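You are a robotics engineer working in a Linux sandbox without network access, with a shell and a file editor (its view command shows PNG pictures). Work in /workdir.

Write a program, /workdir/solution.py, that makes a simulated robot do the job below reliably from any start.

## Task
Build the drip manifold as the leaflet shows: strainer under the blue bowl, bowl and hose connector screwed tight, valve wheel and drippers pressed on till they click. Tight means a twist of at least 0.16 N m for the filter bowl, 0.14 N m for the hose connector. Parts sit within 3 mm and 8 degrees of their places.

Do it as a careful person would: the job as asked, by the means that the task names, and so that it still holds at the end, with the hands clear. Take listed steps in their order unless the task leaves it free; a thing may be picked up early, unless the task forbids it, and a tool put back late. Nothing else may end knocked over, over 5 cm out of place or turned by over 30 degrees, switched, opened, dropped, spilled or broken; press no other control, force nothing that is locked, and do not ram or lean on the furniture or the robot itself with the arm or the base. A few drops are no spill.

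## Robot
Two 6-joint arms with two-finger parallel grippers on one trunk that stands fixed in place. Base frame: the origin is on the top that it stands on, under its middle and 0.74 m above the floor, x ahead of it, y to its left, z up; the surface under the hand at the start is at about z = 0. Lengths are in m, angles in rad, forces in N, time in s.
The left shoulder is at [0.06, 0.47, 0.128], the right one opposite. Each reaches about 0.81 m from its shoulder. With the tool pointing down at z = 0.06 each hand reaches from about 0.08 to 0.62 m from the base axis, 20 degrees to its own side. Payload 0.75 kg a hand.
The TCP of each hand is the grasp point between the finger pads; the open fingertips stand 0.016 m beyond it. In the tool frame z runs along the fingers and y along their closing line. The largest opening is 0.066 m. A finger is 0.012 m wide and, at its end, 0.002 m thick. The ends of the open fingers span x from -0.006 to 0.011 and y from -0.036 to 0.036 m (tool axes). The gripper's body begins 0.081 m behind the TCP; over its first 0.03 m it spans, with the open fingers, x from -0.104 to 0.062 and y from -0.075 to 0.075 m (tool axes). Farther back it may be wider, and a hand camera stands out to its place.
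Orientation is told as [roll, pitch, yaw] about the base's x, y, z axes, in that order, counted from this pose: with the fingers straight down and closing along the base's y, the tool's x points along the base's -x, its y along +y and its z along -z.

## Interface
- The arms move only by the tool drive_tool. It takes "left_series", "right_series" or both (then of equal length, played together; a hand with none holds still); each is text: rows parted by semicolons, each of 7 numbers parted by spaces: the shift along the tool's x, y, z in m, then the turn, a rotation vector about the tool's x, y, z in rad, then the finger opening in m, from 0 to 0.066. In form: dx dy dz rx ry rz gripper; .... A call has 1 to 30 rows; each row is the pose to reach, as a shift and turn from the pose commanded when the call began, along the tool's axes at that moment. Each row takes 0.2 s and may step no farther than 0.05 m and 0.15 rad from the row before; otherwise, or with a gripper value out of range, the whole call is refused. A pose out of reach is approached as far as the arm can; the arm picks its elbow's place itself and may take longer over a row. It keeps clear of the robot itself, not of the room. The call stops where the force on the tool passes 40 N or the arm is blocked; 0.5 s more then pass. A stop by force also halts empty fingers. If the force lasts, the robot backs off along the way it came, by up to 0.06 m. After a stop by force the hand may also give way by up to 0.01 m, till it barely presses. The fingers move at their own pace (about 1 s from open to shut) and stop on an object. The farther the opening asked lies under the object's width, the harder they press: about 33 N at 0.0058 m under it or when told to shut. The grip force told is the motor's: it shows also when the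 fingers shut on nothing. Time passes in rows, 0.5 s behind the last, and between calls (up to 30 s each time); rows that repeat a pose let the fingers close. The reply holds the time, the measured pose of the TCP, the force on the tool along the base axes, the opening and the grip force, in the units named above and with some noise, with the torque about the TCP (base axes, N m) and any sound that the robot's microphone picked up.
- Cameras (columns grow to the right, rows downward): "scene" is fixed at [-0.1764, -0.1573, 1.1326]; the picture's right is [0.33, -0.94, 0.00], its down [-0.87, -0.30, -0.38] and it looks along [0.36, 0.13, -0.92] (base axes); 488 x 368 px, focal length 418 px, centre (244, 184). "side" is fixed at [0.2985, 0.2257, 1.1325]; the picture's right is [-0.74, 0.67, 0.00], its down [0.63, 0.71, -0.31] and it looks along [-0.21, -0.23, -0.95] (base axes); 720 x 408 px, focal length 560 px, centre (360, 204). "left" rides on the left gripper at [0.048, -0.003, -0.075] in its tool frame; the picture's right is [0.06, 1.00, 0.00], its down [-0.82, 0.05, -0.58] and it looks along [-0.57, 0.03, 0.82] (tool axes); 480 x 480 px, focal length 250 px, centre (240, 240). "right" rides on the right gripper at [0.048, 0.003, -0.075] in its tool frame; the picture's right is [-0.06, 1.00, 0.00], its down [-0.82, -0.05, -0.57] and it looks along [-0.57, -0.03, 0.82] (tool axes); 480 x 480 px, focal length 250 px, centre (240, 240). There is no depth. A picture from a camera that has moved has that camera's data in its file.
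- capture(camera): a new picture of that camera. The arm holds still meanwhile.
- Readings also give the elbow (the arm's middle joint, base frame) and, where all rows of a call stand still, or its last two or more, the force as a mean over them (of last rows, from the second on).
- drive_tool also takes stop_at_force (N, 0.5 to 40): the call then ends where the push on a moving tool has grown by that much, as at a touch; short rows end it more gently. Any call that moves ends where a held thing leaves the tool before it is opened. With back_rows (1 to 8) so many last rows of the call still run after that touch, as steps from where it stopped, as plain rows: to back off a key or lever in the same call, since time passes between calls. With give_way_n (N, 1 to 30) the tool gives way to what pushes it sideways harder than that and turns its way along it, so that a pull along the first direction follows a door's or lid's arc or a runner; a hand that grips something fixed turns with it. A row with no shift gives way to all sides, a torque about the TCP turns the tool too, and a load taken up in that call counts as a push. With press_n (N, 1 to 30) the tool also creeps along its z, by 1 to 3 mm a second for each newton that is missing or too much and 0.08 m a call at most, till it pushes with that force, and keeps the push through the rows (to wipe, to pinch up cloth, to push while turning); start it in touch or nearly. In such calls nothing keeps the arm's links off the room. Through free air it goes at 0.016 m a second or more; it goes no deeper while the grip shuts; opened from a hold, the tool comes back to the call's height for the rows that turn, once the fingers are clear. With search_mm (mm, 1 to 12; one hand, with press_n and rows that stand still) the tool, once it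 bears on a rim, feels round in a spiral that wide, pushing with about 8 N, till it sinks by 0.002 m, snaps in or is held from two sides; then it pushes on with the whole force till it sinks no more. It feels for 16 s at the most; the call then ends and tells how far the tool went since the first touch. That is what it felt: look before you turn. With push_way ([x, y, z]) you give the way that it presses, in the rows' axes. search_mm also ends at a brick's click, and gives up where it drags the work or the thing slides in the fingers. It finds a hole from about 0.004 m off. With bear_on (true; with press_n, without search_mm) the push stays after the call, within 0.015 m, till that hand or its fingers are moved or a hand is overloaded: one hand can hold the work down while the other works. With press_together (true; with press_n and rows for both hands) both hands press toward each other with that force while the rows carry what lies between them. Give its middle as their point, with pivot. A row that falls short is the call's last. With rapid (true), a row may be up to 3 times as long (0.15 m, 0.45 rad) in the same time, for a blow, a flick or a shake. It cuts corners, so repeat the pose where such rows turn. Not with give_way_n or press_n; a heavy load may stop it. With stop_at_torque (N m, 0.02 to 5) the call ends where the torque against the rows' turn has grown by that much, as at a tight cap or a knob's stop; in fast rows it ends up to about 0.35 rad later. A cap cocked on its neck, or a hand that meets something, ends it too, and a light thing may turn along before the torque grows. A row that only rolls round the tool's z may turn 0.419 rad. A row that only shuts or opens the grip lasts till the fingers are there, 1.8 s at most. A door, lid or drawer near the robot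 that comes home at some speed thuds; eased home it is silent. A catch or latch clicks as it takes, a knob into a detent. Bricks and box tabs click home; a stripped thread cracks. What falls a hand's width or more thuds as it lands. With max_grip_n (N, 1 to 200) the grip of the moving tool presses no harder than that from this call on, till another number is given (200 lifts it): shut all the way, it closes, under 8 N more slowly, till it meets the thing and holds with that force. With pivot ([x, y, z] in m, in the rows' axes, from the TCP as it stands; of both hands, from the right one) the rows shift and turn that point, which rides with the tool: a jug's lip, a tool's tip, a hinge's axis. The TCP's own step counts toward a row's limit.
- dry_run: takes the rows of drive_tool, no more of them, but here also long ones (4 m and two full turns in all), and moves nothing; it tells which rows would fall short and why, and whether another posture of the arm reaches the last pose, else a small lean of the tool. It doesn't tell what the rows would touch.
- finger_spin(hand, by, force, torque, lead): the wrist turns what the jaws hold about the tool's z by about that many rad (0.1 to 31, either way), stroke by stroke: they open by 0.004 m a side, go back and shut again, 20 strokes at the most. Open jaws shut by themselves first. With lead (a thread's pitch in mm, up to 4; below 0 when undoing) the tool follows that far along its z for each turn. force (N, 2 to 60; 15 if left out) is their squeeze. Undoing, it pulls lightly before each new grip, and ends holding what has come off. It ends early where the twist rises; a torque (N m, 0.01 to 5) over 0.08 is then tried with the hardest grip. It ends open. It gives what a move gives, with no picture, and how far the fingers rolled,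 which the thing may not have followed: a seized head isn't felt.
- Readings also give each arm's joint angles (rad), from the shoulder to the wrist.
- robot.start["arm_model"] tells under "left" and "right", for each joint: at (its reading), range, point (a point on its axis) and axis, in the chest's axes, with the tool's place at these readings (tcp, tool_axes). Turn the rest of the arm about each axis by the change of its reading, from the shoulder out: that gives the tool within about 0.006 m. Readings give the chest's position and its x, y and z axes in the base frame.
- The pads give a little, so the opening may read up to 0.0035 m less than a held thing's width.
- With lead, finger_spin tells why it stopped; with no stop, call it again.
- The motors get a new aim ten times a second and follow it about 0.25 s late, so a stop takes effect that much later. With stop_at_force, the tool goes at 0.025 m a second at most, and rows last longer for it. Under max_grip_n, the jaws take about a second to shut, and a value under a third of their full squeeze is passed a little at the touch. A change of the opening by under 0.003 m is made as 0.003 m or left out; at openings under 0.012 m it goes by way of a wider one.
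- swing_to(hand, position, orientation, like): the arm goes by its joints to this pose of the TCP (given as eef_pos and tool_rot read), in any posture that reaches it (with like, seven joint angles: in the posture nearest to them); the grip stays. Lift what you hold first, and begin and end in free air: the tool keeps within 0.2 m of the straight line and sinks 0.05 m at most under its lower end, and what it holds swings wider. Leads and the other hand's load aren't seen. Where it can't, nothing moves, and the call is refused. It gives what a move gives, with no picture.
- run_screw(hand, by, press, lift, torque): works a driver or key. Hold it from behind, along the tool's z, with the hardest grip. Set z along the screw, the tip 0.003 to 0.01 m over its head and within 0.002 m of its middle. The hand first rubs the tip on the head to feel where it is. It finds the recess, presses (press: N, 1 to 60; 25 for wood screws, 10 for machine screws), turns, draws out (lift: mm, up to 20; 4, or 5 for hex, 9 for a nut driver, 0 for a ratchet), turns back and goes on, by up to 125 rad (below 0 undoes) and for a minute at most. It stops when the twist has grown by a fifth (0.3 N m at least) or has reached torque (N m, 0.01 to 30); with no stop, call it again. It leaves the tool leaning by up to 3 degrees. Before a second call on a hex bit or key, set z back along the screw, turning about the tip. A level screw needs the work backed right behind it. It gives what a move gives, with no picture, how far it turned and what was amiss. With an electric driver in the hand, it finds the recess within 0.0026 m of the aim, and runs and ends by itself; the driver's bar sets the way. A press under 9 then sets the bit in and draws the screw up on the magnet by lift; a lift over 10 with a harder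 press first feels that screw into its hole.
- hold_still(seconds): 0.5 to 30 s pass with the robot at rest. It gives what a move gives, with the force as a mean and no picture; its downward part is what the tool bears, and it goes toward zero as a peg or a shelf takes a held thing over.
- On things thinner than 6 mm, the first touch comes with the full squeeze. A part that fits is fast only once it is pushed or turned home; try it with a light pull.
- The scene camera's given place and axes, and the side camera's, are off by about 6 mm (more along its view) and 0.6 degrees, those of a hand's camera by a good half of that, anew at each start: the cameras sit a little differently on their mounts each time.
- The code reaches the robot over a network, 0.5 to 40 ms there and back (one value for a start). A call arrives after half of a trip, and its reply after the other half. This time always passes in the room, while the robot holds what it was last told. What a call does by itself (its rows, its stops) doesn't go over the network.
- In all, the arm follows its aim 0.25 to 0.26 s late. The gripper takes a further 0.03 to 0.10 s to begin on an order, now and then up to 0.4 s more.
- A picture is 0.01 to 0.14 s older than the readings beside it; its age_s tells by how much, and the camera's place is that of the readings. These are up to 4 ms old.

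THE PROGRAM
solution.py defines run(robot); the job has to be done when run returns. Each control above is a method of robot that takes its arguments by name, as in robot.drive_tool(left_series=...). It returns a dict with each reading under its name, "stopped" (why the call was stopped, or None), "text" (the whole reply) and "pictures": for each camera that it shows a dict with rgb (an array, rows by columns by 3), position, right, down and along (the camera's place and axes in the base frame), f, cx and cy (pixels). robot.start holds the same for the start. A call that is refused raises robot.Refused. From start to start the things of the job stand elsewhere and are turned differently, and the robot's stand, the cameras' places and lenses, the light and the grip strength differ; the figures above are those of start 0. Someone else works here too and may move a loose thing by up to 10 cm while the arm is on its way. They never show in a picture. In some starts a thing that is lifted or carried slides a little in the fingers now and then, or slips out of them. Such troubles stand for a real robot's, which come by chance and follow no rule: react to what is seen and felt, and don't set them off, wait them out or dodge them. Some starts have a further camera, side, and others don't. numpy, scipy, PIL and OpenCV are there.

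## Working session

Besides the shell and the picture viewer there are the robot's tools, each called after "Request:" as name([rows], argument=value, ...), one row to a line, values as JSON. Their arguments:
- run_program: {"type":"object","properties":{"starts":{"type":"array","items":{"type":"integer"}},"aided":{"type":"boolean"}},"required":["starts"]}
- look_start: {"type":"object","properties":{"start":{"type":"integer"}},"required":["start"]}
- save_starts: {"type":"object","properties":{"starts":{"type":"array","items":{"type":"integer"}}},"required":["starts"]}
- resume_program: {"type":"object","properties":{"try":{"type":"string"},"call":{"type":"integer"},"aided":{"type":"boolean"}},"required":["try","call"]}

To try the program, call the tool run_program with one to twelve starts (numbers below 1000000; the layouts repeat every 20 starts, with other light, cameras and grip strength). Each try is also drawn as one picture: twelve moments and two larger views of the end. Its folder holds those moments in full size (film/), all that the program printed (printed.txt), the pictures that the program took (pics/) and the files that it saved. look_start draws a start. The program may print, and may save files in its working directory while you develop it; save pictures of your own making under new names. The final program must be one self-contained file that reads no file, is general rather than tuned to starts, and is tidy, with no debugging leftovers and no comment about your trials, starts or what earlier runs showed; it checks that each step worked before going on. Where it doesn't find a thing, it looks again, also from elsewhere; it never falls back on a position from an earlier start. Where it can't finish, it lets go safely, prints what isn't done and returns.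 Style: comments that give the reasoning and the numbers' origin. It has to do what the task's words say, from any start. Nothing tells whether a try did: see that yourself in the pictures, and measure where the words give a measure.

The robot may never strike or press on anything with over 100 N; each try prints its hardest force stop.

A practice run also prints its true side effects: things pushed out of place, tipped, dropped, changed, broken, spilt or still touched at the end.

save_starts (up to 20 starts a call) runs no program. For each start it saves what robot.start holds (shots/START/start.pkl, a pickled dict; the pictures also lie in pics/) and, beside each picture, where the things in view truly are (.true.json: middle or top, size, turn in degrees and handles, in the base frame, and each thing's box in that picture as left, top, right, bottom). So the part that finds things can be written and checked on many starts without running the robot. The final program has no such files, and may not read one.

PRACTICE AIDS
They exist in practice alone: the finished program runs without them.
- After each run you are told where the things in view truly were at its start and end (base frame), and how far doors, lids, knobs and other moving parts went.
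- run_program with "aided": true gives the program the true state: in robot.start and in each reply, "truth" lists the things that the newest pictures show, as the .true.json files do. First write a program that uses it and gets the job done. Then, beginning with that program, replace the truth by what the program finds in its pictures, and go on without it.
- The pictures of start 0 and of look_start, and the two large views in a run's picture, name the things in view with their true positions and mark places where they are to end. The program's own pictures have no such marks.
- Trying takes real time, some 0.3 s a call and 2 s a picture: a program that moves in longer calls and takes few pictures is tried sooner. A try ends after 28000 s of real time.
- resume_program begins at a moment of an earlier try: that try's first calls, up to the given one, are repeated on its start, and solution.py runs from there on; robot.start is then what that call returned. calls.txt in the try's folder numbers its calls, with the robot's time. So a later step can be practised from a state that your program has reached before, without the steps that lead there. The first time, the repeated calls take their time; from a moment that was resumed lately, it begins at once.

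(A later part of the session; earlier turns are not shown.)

```bash
cd /workdir && grep -B32 -A4 "803   \*\* SETBACK" runs/014_start0/log.txt | cut -c1-190; echo ------; grep -B22 -A3 "SETBACK it is not" runs/014_start21/log.txt | cut -c1-190
```

```text
 753   held red ok=1 18 0.51 foot [ 6.3  0.  23.1] axis [-9.9 -0.1] | seat foot [-1.  -0.4 87.2] axis [0.1 0. ] [([0.156, -0.202, 0.164], 3, 50.0, [0.15, 0.177]), ([0.139, -0.324, 0.077], 0,
 755  look r loc=1 [(162, 0.98), (0, 0.0)] bias [-0.  -0.1  0.2] man [ 156.6 -172.1] -97.7 t=1123
 755   held red ok=1 27 0.69 foot [ 7.5 -0.  22.3] axis [-10.6  -0.1] | seat foot [ 1.9  1.  21.7] axis [-0.6  0.1] [([0.157, -0.204, 0.097], 7, 50.0, [0.083, 0.111]), ([0.139, -0.324, 0.077
 766   hover 2.09
 767  look r loc=1 [(139, 0.98), (0, 0.0)] bias [-0.1 -0.   0.2] man [ 156.7 -172. ] -97.7 t=1134
 767   held red ok=1 26 0.72 foot [ 7.9  0.  21.7] axis [-11.   -0.1] | seat foot [ 2.  -0.9  9.7] axis [-0.1 -0.2] [([0.155, -0.204, 0.085], 6, 50.0, [0.071, 0.098]), ([0.139, -0.324, 0.077
 778   hover 0.56
 779  look r loc=1 [(138, 0.97), (0, 0.0)] bias [-0.1 -0.1  0.2] man [ 156.7 -172. ] -97.7 t=1144
 779   held red ok=1 28 0.74 foot [ 8.4  0.1 21.2] axis [-11.3  -0.1] | seat foot [0.8 0.1 9.7] axis [0.1 0.2] [([0.157, -0.202, 0.084], 8, 50.0, [0.07, 0.098]), ([0.139, -0.324, 0.077], 0, 
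 786   hover 0.06
 787  look r loc=1 [(138, 0.99), (0, 0.0)] bias [-0.1  0.   0.2] man [ 156.8 -172. ] -97.7 t=1151
 787   held red ok=1 27 0.73 foot [ 8.6  0.1 20.8] axis [-11.6  -0.1] | seat foot [-1.1  0.2 13.8] axis [ 1.  -0.3] [([0.157, -0.2, 0.088], 7, 50.0, [0.074, 0.102]), ([0.139, -0.324, 0.077],
 788   push 0 foot [-1.9  0.4 10.3] axis [ 0.6 -0.2] F [-1.6 -2.7 14.3] tw 0.01 roll 0.088 lag 7 w 18.3
 788 == red dripper started
 789   push 3 foot [-2.   0.2 10.3] axis [ 0.6 -0.1] F [-0.3  2.5 11.6] tw 0.00 roll 0.084 lag 4 w 18.3
 790   push 6 foot [-1.9  0.3 10.3] axis [0.7 0. ] F [ 0.4  2.7 11.6] tw 0.03 roll 0.084 lag 7 w 18.3
 791   push 9 foot [-1.9  0.3 10.3] axis [0.7 0. ] F [ 0.9  3.4 12.2] tw -0.04 roll 0.084 lag 7 w 18.3
 792   push 12 foot [-1.9  0.2 10.3] axis [ 0.6 -0.2] F [ 1.2  3.6 11.8] tw -0.05 roll 0.087 lag 4 w 18.3
 793   push 15 foot [-1.9  0.2 10.3] axis [ 0.6 -0.2] F [ 1.9  3.3 14.4] tw 0.01 roll 0.087 lag 1 w 18.3
 794   push 18 foot [-1.9  0.1 10.3] axis [ 0.6 -0.2] F [ 1.6  5.4 18.3] tw 0.01 roll 0.083 lag 5 w 18.3
 795   push 21 foot [-1.8  0.1 10.2] axis [ 0.6 -0.2] F [ 2.7  6.7 19.4] tw -0.04 roll 0.084 lag 7 w 18.3
 796   push 24 foot [-1.8  0.1 10.2] axis [ 0.6 -0.2] F [ 3.3  7.1 19.7] tw 0.02 roll 0.084 lag 7 w 18.3
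 797   push 27 foot [-1.7 -0.1  9.5] axis [ 0.6 -0.1] F [ 4.2 13.5 22.5] tw -0.05 roll 0.085 lag 6 w 18.3
 798   push 0 foot [-1.7  0.1  9.6] axis [ 0.7 -0.1] F [-0.8 -2.3  9.6] tw 0.01 roll 0.087 lag 4 w 18.3
 799  look r loc=1 [(132, 0.99), (0, 0.0)] bias [ 0.1 -0.   0.2] man [ 156.8 -172. ] -97.7 t=1162
 799   held red ok=1 23 0.57 foot [ 8.6  0.1 20.2] axis [-11.8  -0.1] | seat foot [-1.6  0.3 10.1] axis [ 0.4 -0.1] [([0.157, -0.2, 0.084], 14, 50.0, [0.069, 0.099]), ([0.139, -0.324, 0.077]
 800   jaws 34 -> 33.2 0.0
 801 == red dripper started
 802   go r [ 153.6 -201.2  146.3] yaw 75 lean -0
 803  look r loc=1 [(263, 0.93), (70, 1.0)] bias [-0. -0. -0.] man [ 156.6 -171.8] -97.7 t=1167
 803   seated red ok=0 0 0.00 foot [-1.6  0.3 10.1] axis [ 0.4 -0.1] [([0.326, -0.305, 0.01], 90, -28.0, [-0.003, 0.022]), ([0.139, -0.324, 0.077], 0, 123.0, [0.064, 0.089])]
 803   find red None
 803   ** SETBACK it is not where it was
 804 == red dripper loose
 805   go r [ 159.3 -249.8  291.1] yaw 88 lean 23
 806  look r loc=1 [(440, 0.93), (116, 0.91)] bias [ 0.  -0.1 -0.1] man [ 156.6 -171.7] -97.7 t=1171
 806   find red foot [ 317.  -314.5    9.7] axis [26.7 50.7] up -0.00
------
 443   seated orange ok=1 103 0.91 foot [-0.2  0.4 -0.3] axis [-0. -0.] [([0.142, 0.005, 0.09], 0, 124.0, [0.069, 0.111])]
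 444   jaws 0 -> 32.9 33.1
 445   push 4 foot [-0.1  0.4 -0.3] axis [-0.1 -0.1] F [ 0.1 -3.7 -0.4] tw 0.06 roll 0.330 lag -10 w 32.9
 446   push 4 foot [-0.2  0.5 -0.5] axis [-0.1 -0.1] F [-2.1  6.1 -0.2] tw 0.03 roll 0.075 lag -5 w 32.9
 447   push 4 foot [-0.4  0.5 -0.6] axis [ 0.1 -0. ] F [-1.7  4.5 -0.2] tw 0.02 roll -0.175 lag -5 w 32.9
 448   push 4 foot [-0.5  0.7 -0.6] axis [ 0.1 -0. ] F [0.4 0.2 4.6] tw 0.16 roll -0.419 lag -10 w 32.9
 451   mean twist 0.145
 452   push 4 foot [-0.5  0.8 -0.6] axis [ 0. -0.] F [0.2 0.2 5.2] tw 0.17 roll -0.466 lag -13 w 32.9
 455   mean twist 0.192
 456   push 4 foot [-0.4  0.8 -0.6] axis [ 0. -0.] F [ 0.6 -0.2  3.4] tw 0.22 roll -0.511 lag -18 w 32.9
 459   mean twist 0.228
 460   jaws 47 -> 47.0 0.1
 461 == hose connector started
 462   go l [144.6   4.8 158.6] yaw -75 lean -0
 463  look l loc=1 [(317, 0.75), (1, 1.0)] bias [-0.  0. -0.] man [ 147.  -149.9] -88.7 t=733
 463   seated orange ok=1 84 0.95 foot [-0.6  0.4 -0.7] axis [ 0.3 -0.6] [([0.142, 0.005, 0.089], 0, 68.0, [0.068, 0.11])]
 463 == valve wheel loose
 464   go l [278.8 359.7 300.8] yaw -35 lean -0
 465   go r [ -72.4 -224.4   65.9] yaw -240 lean -1
 466  look r loc=0 [(0, 0.0), (0, 0.0)] bias [0. 0. 0.] man [ 147.  -149.9] -88.7 t=743
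 466   resting white ok=0 0 0.00 foot [ -70.6 -226.3    0. ] axis [0. 0.] 
 466   find white None
 466   ** SETBACK it is not where it was
 467 == valve wheel loose
 468   go r [ 159.8 -251.3  291.6] yaw 89 lean 22
 469  look r loc=1 [(549, 0.92), (39, 1.0)] bias [ 0.  0. -0.] man [ 147. -150.] -88.6 t=748
--
 729  look r loc=1 [(173, 0.97), (0, 0.0)] bias [-0.1  0.1  0.2] man [ 146.8 -150.3] -88.5 t=1077
 729   held red ok=1 41 1.00 foot [ 3.   0.2 21. ] axis [-9.6  0. ] | seat foot [-0.2 -0.2  9.9] axis [0.5 0.1] [([0.015, 0.326, 0.022], 0, 89.0, [0.009, 0.034]), ([0.147, -0.181, 0.086], 2,
 730   push 0 foot [-0.9 -0.   9.3] axis [0.5 0. ] F [-1.4 -4.7 12.3] tw -0.00 roll -0.058 lag 3 w 18.4
 730 == red dripper started
 731   push 3 foot [-0.9 -0.   9.3] axis [0.5 0. ] F [-0.9 -2.9  5.3] tw -0.03 roll -0.058 lag 10 w 18.4
 732   push 6 foot [-0.9 -0.1  9.3] axis [ 0.2 -0.3] F [-1.5 -2.3  6.8] tw 0.00 roll -0.045 lag -3 w 18.4
 733   push 9 foot [-0.9 -0.   9.3] axis [ 0.2 -0.3] F [-1.  -1.6  8.2] tw -0.02 roll -0.045 lag -6 w 18.4
 734   push 12 foot [-0.9 -0.   9.3] axis [ 0.2 -0.3] F [-2.1 -1.3 11.5] tw -0.02 roll -0.045 lag -6 w 18.4
 735   push 15 foot [-0.9 -0.   9.3] axis [ 0.2 -0.3] F [-0.9  2.3 15.3] tw -0.06 roll -0.045 lag -6 w 18.4
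 736   push 18 foot [-0.9  0.   9.3] axis [ 0.3 -0.2] F [-1.1  1.8 13.9] tw 0.00 roll -0.051 lag -0 w 18.4
 737   push 21 foot [-0.9 -0.1  9.3] axis [ 0.3 -0.2] F [ 0.3  2.8 16.7] tw -0.03 roll -0.049 lag -2 w 18.4
 738   push 24 foot [-0.9 -0.1  9.4] axis [ 0.3 -0.1] F [ 0.8  3.8 18.9] tw 0.02 roll -0.052 lag 1 w 18.4
 739   push 27 foot [-1.   0.1  9. ] axis [ 0.4 -0.2] F [ 1.2  5.2 24. ] tw 0.03 roll -0.052 lag 1 w 18.4
 740   push 0 foot [-1.   0.1  9. ] axis [ 0.3 -0.5] F [-0.3 -4.3  8.2] tw -0.03 roll -0.042 lag -7 w 18.4
 741  look r loc=1 [(170, 0.98), (0, 0.0)] bias [-0.  -0.1  0.2] man [ 146.8 -150.3] -88.5 t=1088
 741   held red ok=1 43 1.00 foot [ 3.2  0.2 20.3] axis [-10.3   0. ] | seat foot [-0.6  0.   9.6] axis [-0.4 -0.3] [([0.015, 0.326, 0.022], 0, 89.0, [0.009, 0.034]), ([0.147, -0.18, 0.085],
 742   jaws 34 -> 33.3 0.0
 743 == red dripper started
 744   go r [ 147.8 -180.5  147. ] yaw 75 lean -0
 745  look r loc=1 [(239, 0.94), (36, 1.0)] bias [-0.  0.  0.] man [ 146.9 -150.3] -88.4 t=1093
 745   seated red ok=0 0 0.00 foot [-0.6  0.   9.6] axis [-0.4 -0.3] [([0.015, 0.326, 0.022], 0, 89.0, [0.009, 0.034]), ([0.233, -0.069, 0.01], 90, -66.0, [-0.004, 0.024])]
 745   find red foot [244.9 -63.5   9.7] axis [-52.5 -22.9] up 0.01
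 745   ** SETBACK it is not where it was
 746 == red dripper loose
 746   ** SETBACK no hand can get at it
 746 == red dripper loose
```

```bash
cd /workdir && grep -B7 "SETBACK it is not" runs/014_start50/log.txt | cut -c1-170
```

```text
  64  look r loc=1 [(0, 0.0), (49, 1.0)] bias [ 0.  -0.1  0.1] man [175.9 138.6] 88.5 t=112
  64   resting blue ok=1 53 0.50 foot [ 254.1 -263.9   -0. ] axis [0. 0.] 
  64 == filter bowl loose
  65   go r [ 255.7 -262.3  111.7] yaw 45 lean -0
  66  look r loc=1 [(0, 0.0), (33, 1.0)] bias [-0.  0.  0.] man [175.9 138.6] 88.5 t=115
  66   resting blue ok=0 64 0.50 foot [ 254.1 -263.9   -0. ] axis [0. 0.] 
  66   find blue foot [ 257.5 -265.     0. ] axis [0. 0.] up 1.00
  66   ** SETBACK it is not where it was
  67 == filter bowl loose
  68   go r [ 259.3 -262.2  112.8] yaw 45 lean -1
  69  look r loc=1 [(0, 0.0), (32, 1.0)] bias [-0.1  0.   0. ] man [175.8 138.5] 88.5 t=119
  69   resting blue ok=0 63 0.48 foot [ 257.5 -265.     0. ] axis [0. 0.] 
  69   find blue foot [ 257.2 -264.9    0. ] axis [0. 0.] up 1.00
  69   ** SETBACK it is not where it was
  70 == filter bowl loose
  71   go r [ 259.  -262.9  113.1] yaw 45 lean -1
  72  look r loc=1 [(0, 0.0), (32, 1.0)] bias [0.1 0.  0. ] man [175.8 138.6] 88.5 t=123
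  72   resting blue ok=0 61 0.46 foot [ 257.2 -264.9    0. ] axis [0. 0.] 
  72   find blue foot [ 257.3 -264.7    0. ] axis [0. 0.] up 1.00
  72   ** SETBACK it is not where it was
  73 == filter bowl loose
  74   go r [ 258.8 -262.5  113.6] yaw 45 lean -1
  75  look r loc=1 [(0, 0.0), (33, 1.0)] bias [-0.1  0.   0. ] man [175.8 138.5] 88.5 t=127
  75   resting blue ok=0 65 0.50 foot [ 257.3 -264.7    0. ] axis [0. 0.] 
  75   find blue foot [ 257.3 -264.6    0. ] axis [0. 0.] up 1.00
  75   ** SETBACK it is not where it was
  76 == filter bowl loose
  77   go r [ 259.7 -263.1  113.2] yaw 45 lean -1
  78  look r loc=1 [(0, 0.0), (32, 1.0)] bias [-0.1  0.   0. ] man [175.8 138.5] 88.5 t=132
  78   resting blue ok=1 67 0.52 foot [ 254.4 -264.9   -0. ] axis [0. 0.] 
  80  look r loc=0 [(0, 0.0), (23, 1.0)] bias [0. 0. 0.] man [175.8 138.5] 88.5 t=134
  80   resting blue ok=0 72 0.45 foot [ 254.4 -264.9   -0. ] axis [0. 0.] 
  80   find blue foot [ 257.8 -265.     0. ] axis [0. 0.] up 1.00
  80   ** SETBACK it is not where it was
  81 == filter bowl loose
  82   go r [ 259.6 -264.2  110. ] yaw 45 lean 0
  83  look r loc=1 [(0, 0.0), (31, 1.0)] bias [-0.1  0.   0. ] man [175.8 138.5] 88.5 t=137
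  83   resting blue ok=0 63 0.49 foot [ 257.8 -265.     0. ] axis [0. 0.] 
  83   find blue foot [ 257.  -264.8    0. ] axis [0. 0.] up 1.00
  83   ** SETBACK it is not where it was
  84 == filter bowl loose
  85   go r [ 258.9 -262.8  113.2] yaw 45 lean -1
  86  look r loc=1 [(0, 0.0), (31, 1.0)] bias [-0.1  0.  -0. ] man [175.8 138.5] 88.5 t=142
  86   resting blue ok=0 65 0.50 foot [ 257.  -264.8    0. ] axis [0. 0.] 
  86   find blue foot [ 257.4 -264.9    0. ] axis [0. 0.] up 1.00
  86   ** SETBACK it is not where it was
--
 592   held green ok=1 46 0.98 foot [ 4.   0.2 19. ] axis [-8.3 -0.2] | seat foot [-0.1  0.4 11.1] axis [-4.8 -3. ] [([0.183, -0.244, 0.022], 0, -92.0, [0.009, 0.034]), (
 593   jaws 34 -> 33.8 0.1
 594 == green dripper started
 595   go l [182.2 246.6 147.3] yaw -60 lean -0
 596  look l loc=1 [(328, 0.95), (0, 0.0)] bias [ 0. -0. -0.] man [177.1 136.4] 88.0 t=856
 596   seated green ok=0 0 0.00 foot [-0.1  0.4 11.1] axis [-4.8 -3. ] [([0.183, -0.244, 0.022], 0, -92.0, [0.009, 0.034]), ([0.244, 0.227, 0.013], 0, -81.0, [0.0, 0.025]
 596   find green foot [248.  223.8   0. ] axis [0. 0.] up 1.00
 596   ** SETBACK it is not where it was
```

View /workdir/runs/014_start50/film.png

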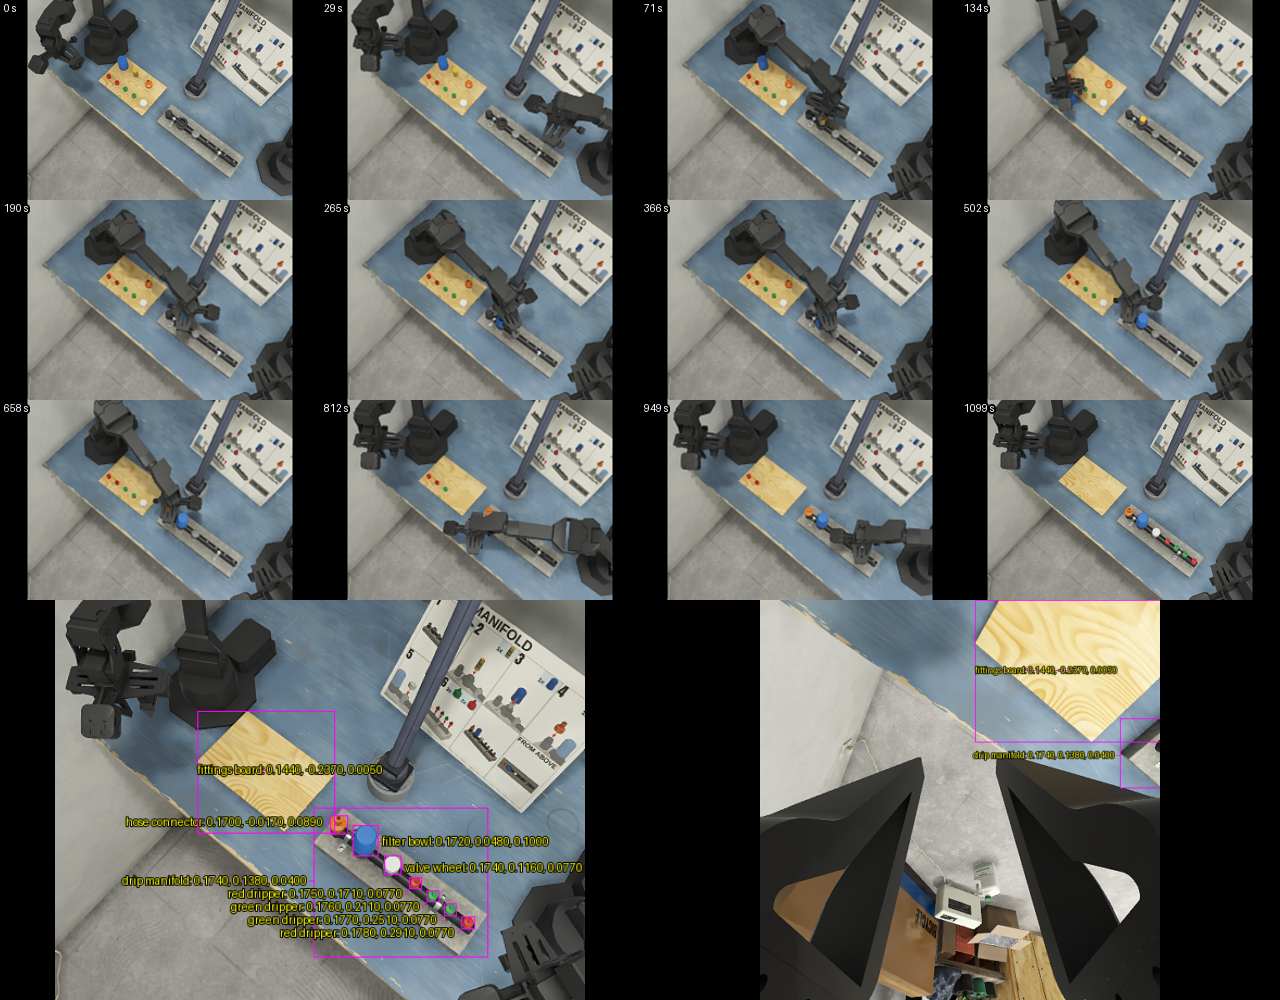

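```bash
cd /workdir && grep -B42 -A0 "596   \*\* SETBACK" runs/014_start50/log.txt | sed 's/\[(\[0.183, -0.244.*34\]), (/(/' | cut -c1-200; cat mont.py; python3 - <<'E'
import cv2,numpy as np
fs=['014_start21/d0729','014_start0/d0787','014_start0/d0753','014_start21/d0741']
ims=[cv2.resize(cv2.imread(f'/workdir/runs/{f}.jpg')[100:620,220:740],None,fx=1.4,fy=1.4) for f in fs]
cv2.imwrite('/workdir/view/a.png',np.vstack([np.hstack(ims[:2]),np.hstack(ims[2:])]))
E
```

```text
 548  look l loc=0 [(10, 0.4), (2, 1.0)] bias [0. 0. 0.] man [177.  136.3] 88.0 t=812
 548   resting green ok=1 63 0.98 foot [286.9   4.6   0. ] axis [0. 0.] 
 550  look l loc=0 [(4, 1.0), (0, 0.0)] bias [0. 0. 0.] man [177.  136.3] 88.0 t=813
 550   resting green ok=1 69 0.91 foot [286.3   4.4   0. ] axis [0. 0.] 
 553   hover 0.31
 555   jaws 0 -> 18.7 33.1
 556 == green dripper held
 557   go l [182.1 247.1 169.5] yaw -62 lean -1
 558  look l loc=1 [(257, 0.96), (0, 0.0)] bias [-0. -0.  0.] man [177.  136.4] 88.0 t=823
 558   held green ok=1 38 0.90 foot [ 0.9  0.1 22.3] axis [-0.6 -0.1] | seat foot [-0.9 -1.1 83.2] axis [0.5 0.4] ([0.179, 0.25, 0.16], 1, -94.0, [0.147, 0.173])]
 560  look l loc=1 [(197, 0.98), (0, 0.0)] bias [ 0.  -0.1  0.1] man [177.  136.3] 88.0 t=825
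 560   held green ok=1 35 0.81 foot [ 0.8  0.3 22.6] axis [-0.9 -0.2] | seat foot [ 1.1  0.5 20.1] axis [-0.1  0.1] ([0.177, 0.252, 0.097], 1, -94.0, [0.084, 0.11])]
 563   hover 0.31
 564  look l loc=1 [(187, 0.97), (0, 0.0)] bias [ 0.  -0.1  0.1] man [177.  136.3] 88.0 t=828
 564   held green ok=1 40 0.89 foot [ 1.5  0.3 22. ] axis [-1.6 -0.2] | seat foot [ 0.  0. 12.] axis [0.1 0.1] ([0.177, 0.25, 0.088], 1, -94.0, [0.075, 0.101])]
 567   hover 0.26
 568  look l loc=1 [(188, 0.97), (0, 0.0)] bias [-0.   0.1  0.1] man [177.1 136.2] 88.0 t=831
 568   held green ok=1 35 0.85 foot [ 2.1  0.3 21.3] axis [-2.  -0.2] | seat foot [-0.1  0.1 12.5] axis [0.5 0.3] ([0.178, 0.25, 0.088], 2, -94.0, [0.075, 0.101])]
 579   hover 0.19
 580  look l loc=1 [(189, 0.97), (0, 0.0)] bias [ 0.  -0.   0.1] man [177.1 136.2] 88.0 t=842
 580   held green ok=1 36 0.88 foot [ 2.4  0.3 20.9] axis [-2.1 -0.2] | seat foot [-0.6 -0.2 12.2] axis [1.  0.4] ([0.178, 0.249, 0.088], 3, -94.0, [0.074, 0.101])]
 581   push 0 foot [-1.2 -0.7  9.9] axis [0.5 0.2] F [ 0.1  3.6 14.4] tw 0.01 roll 0.003 lag -2 w 18.7
 581 == green dripper started
 582   push 3 foot [-1.2 -0.7  9.8] axis [0.4 0.2] F [0.3 0.9 8. ] tw -0.00 roll 0.003 lag 3 w 18.7
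 583   push 6 foot [-1.2 -0.7  9.8] axis [0.4 0.2] F [0.  0.6 9.7] tw 0.02 roll 0.003 lag 3 w 18.7
 584   push 9 foot [-1.2 -0.8  9.8] axis [0.5 0.2] F [ 0.4 -0.8 10.5] tw 0.05 roll 0.003 lag 3 w 18.7
 585   push 12 foot [-1.2 -0.8  9.8] axis [0.5 0.2] F [ 1.9 -2.8 10.6] tw -0.00 roll 0.003 lag 3 w 18.7
 586   push 15 foot [-1.1 -0.8  9.8] axis [0.4 0.2] F [ 1.9 -2.8 12.9] tw 0.00 roll 0.002 lag 4 w 18.7
 587   push 18 foot [-1.1 -0.8  9.8] axis [0.4 0.2] F [ 2.4 -3.3 17.3] tw -0.02 roll 0.002 lag 4 w 18.7
 588   push 21 foot [-1.  -0.7  9.8] axis [0.3 0.3] F [ 3.2 -0.7 17.8] tw 0.03 roll 0.004 lag 3 w 18.7
 589   push 24 foot [-1.2 -0.9  9.5] axis [0.5 0.2] F [ 3.6 -5.7 20.5] tw 0.02 roll 0.004 lag 3 w 18.7
 590   push 27 foot [-1.3 -1.   9.5] axis [0.6 0.2] F [ 4.9 -6.8 23. ] tw 0.06 roll 0.003 lag 3 w 18.7
 591   push 0 foot [-1.3 -0.8  9.4] axis [0.6 0.2] F [0.7 2.3 7.6] tw 0.01 roll 0.003 lag 2 w 18.7
 592  look l loc=1 [(184, 0.95), (0, 0.0)] bias [-0.2 -0.1  0. ] man [177.2 136.2] 88.0 t=853
 592   held green ok=0 19 0.45 foot [ 2.4  0.3 20.9] axis [-2.1 -0.2] | seat foot [-1.5 -0.5  9.3] axis [0.6 0.2] ([0.179, 0.248, 0.085], 6, -93.0, [0.071, 0.099])]
 592   held green ok=1 46 0.98 foot [ 4.   0.2 19. ] axis [-8.3 -0.2] | seat foot [-0.1  0.4 11.1] axis [-4.8 -3. ] ([0.179, 0.248, 0.085], 6, -93.0, [0.071, 0.099])]
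 593   jaws 34 -> 33.8 0.1
 594 == green dripper started
 595   go l [182.2 246.6 147.3] yaw -60 lean -0
 596  look l loc=1 [(328, 0.95), (0, 0.0)] bias [ 0. -0. -0.] man [177.1 136.4] 88.0 t=856
 596   seated green ok=0 0 0.00 foot [-0.1  0.4 11.1] axis [-4.8 -3. ] ([0.244, 0.227, 0.013], 0, -81.0, [0.0, 0.025])]
 596   find green foot [248.  223.8   0. ] axis [0. 0.] up 1.00
 596   ** SETBACK it is not where it was
import sys,cv2,numpy as np
# usage: mont.py out cols scale files...
out,cols,sc=sys.argv[1],int(sys.argv[2]),float(sys.argv[3])
ims=[]
for f in sys.argv[4:]:
    im=cv2.imread(f); im=cv2.resize(im,None,fx=sc,fy=sc,interpolation=cv2.INTER_CUBIC if sc>1 else cv2.INTER_AREA)
    cv2.putText(im,f.split('/')[-1][:-4],(5,15),0,0.5,(0,255,255),1); ims.append(im)
H=max(i.shape[0] for i in ims);W=max(i.shape[1] for i in ims)
rows=-(-len(ims)//cols)
g=np.zeros((rows*H,cols*W,3),np.uint8)
for k,i in enumerate(ims): g[k//cols*H:k//cols*H+i.shape[0],k%cols*W:k%cols*W+i.shape[1]]=i
cv2.imwrite(out,g)
```

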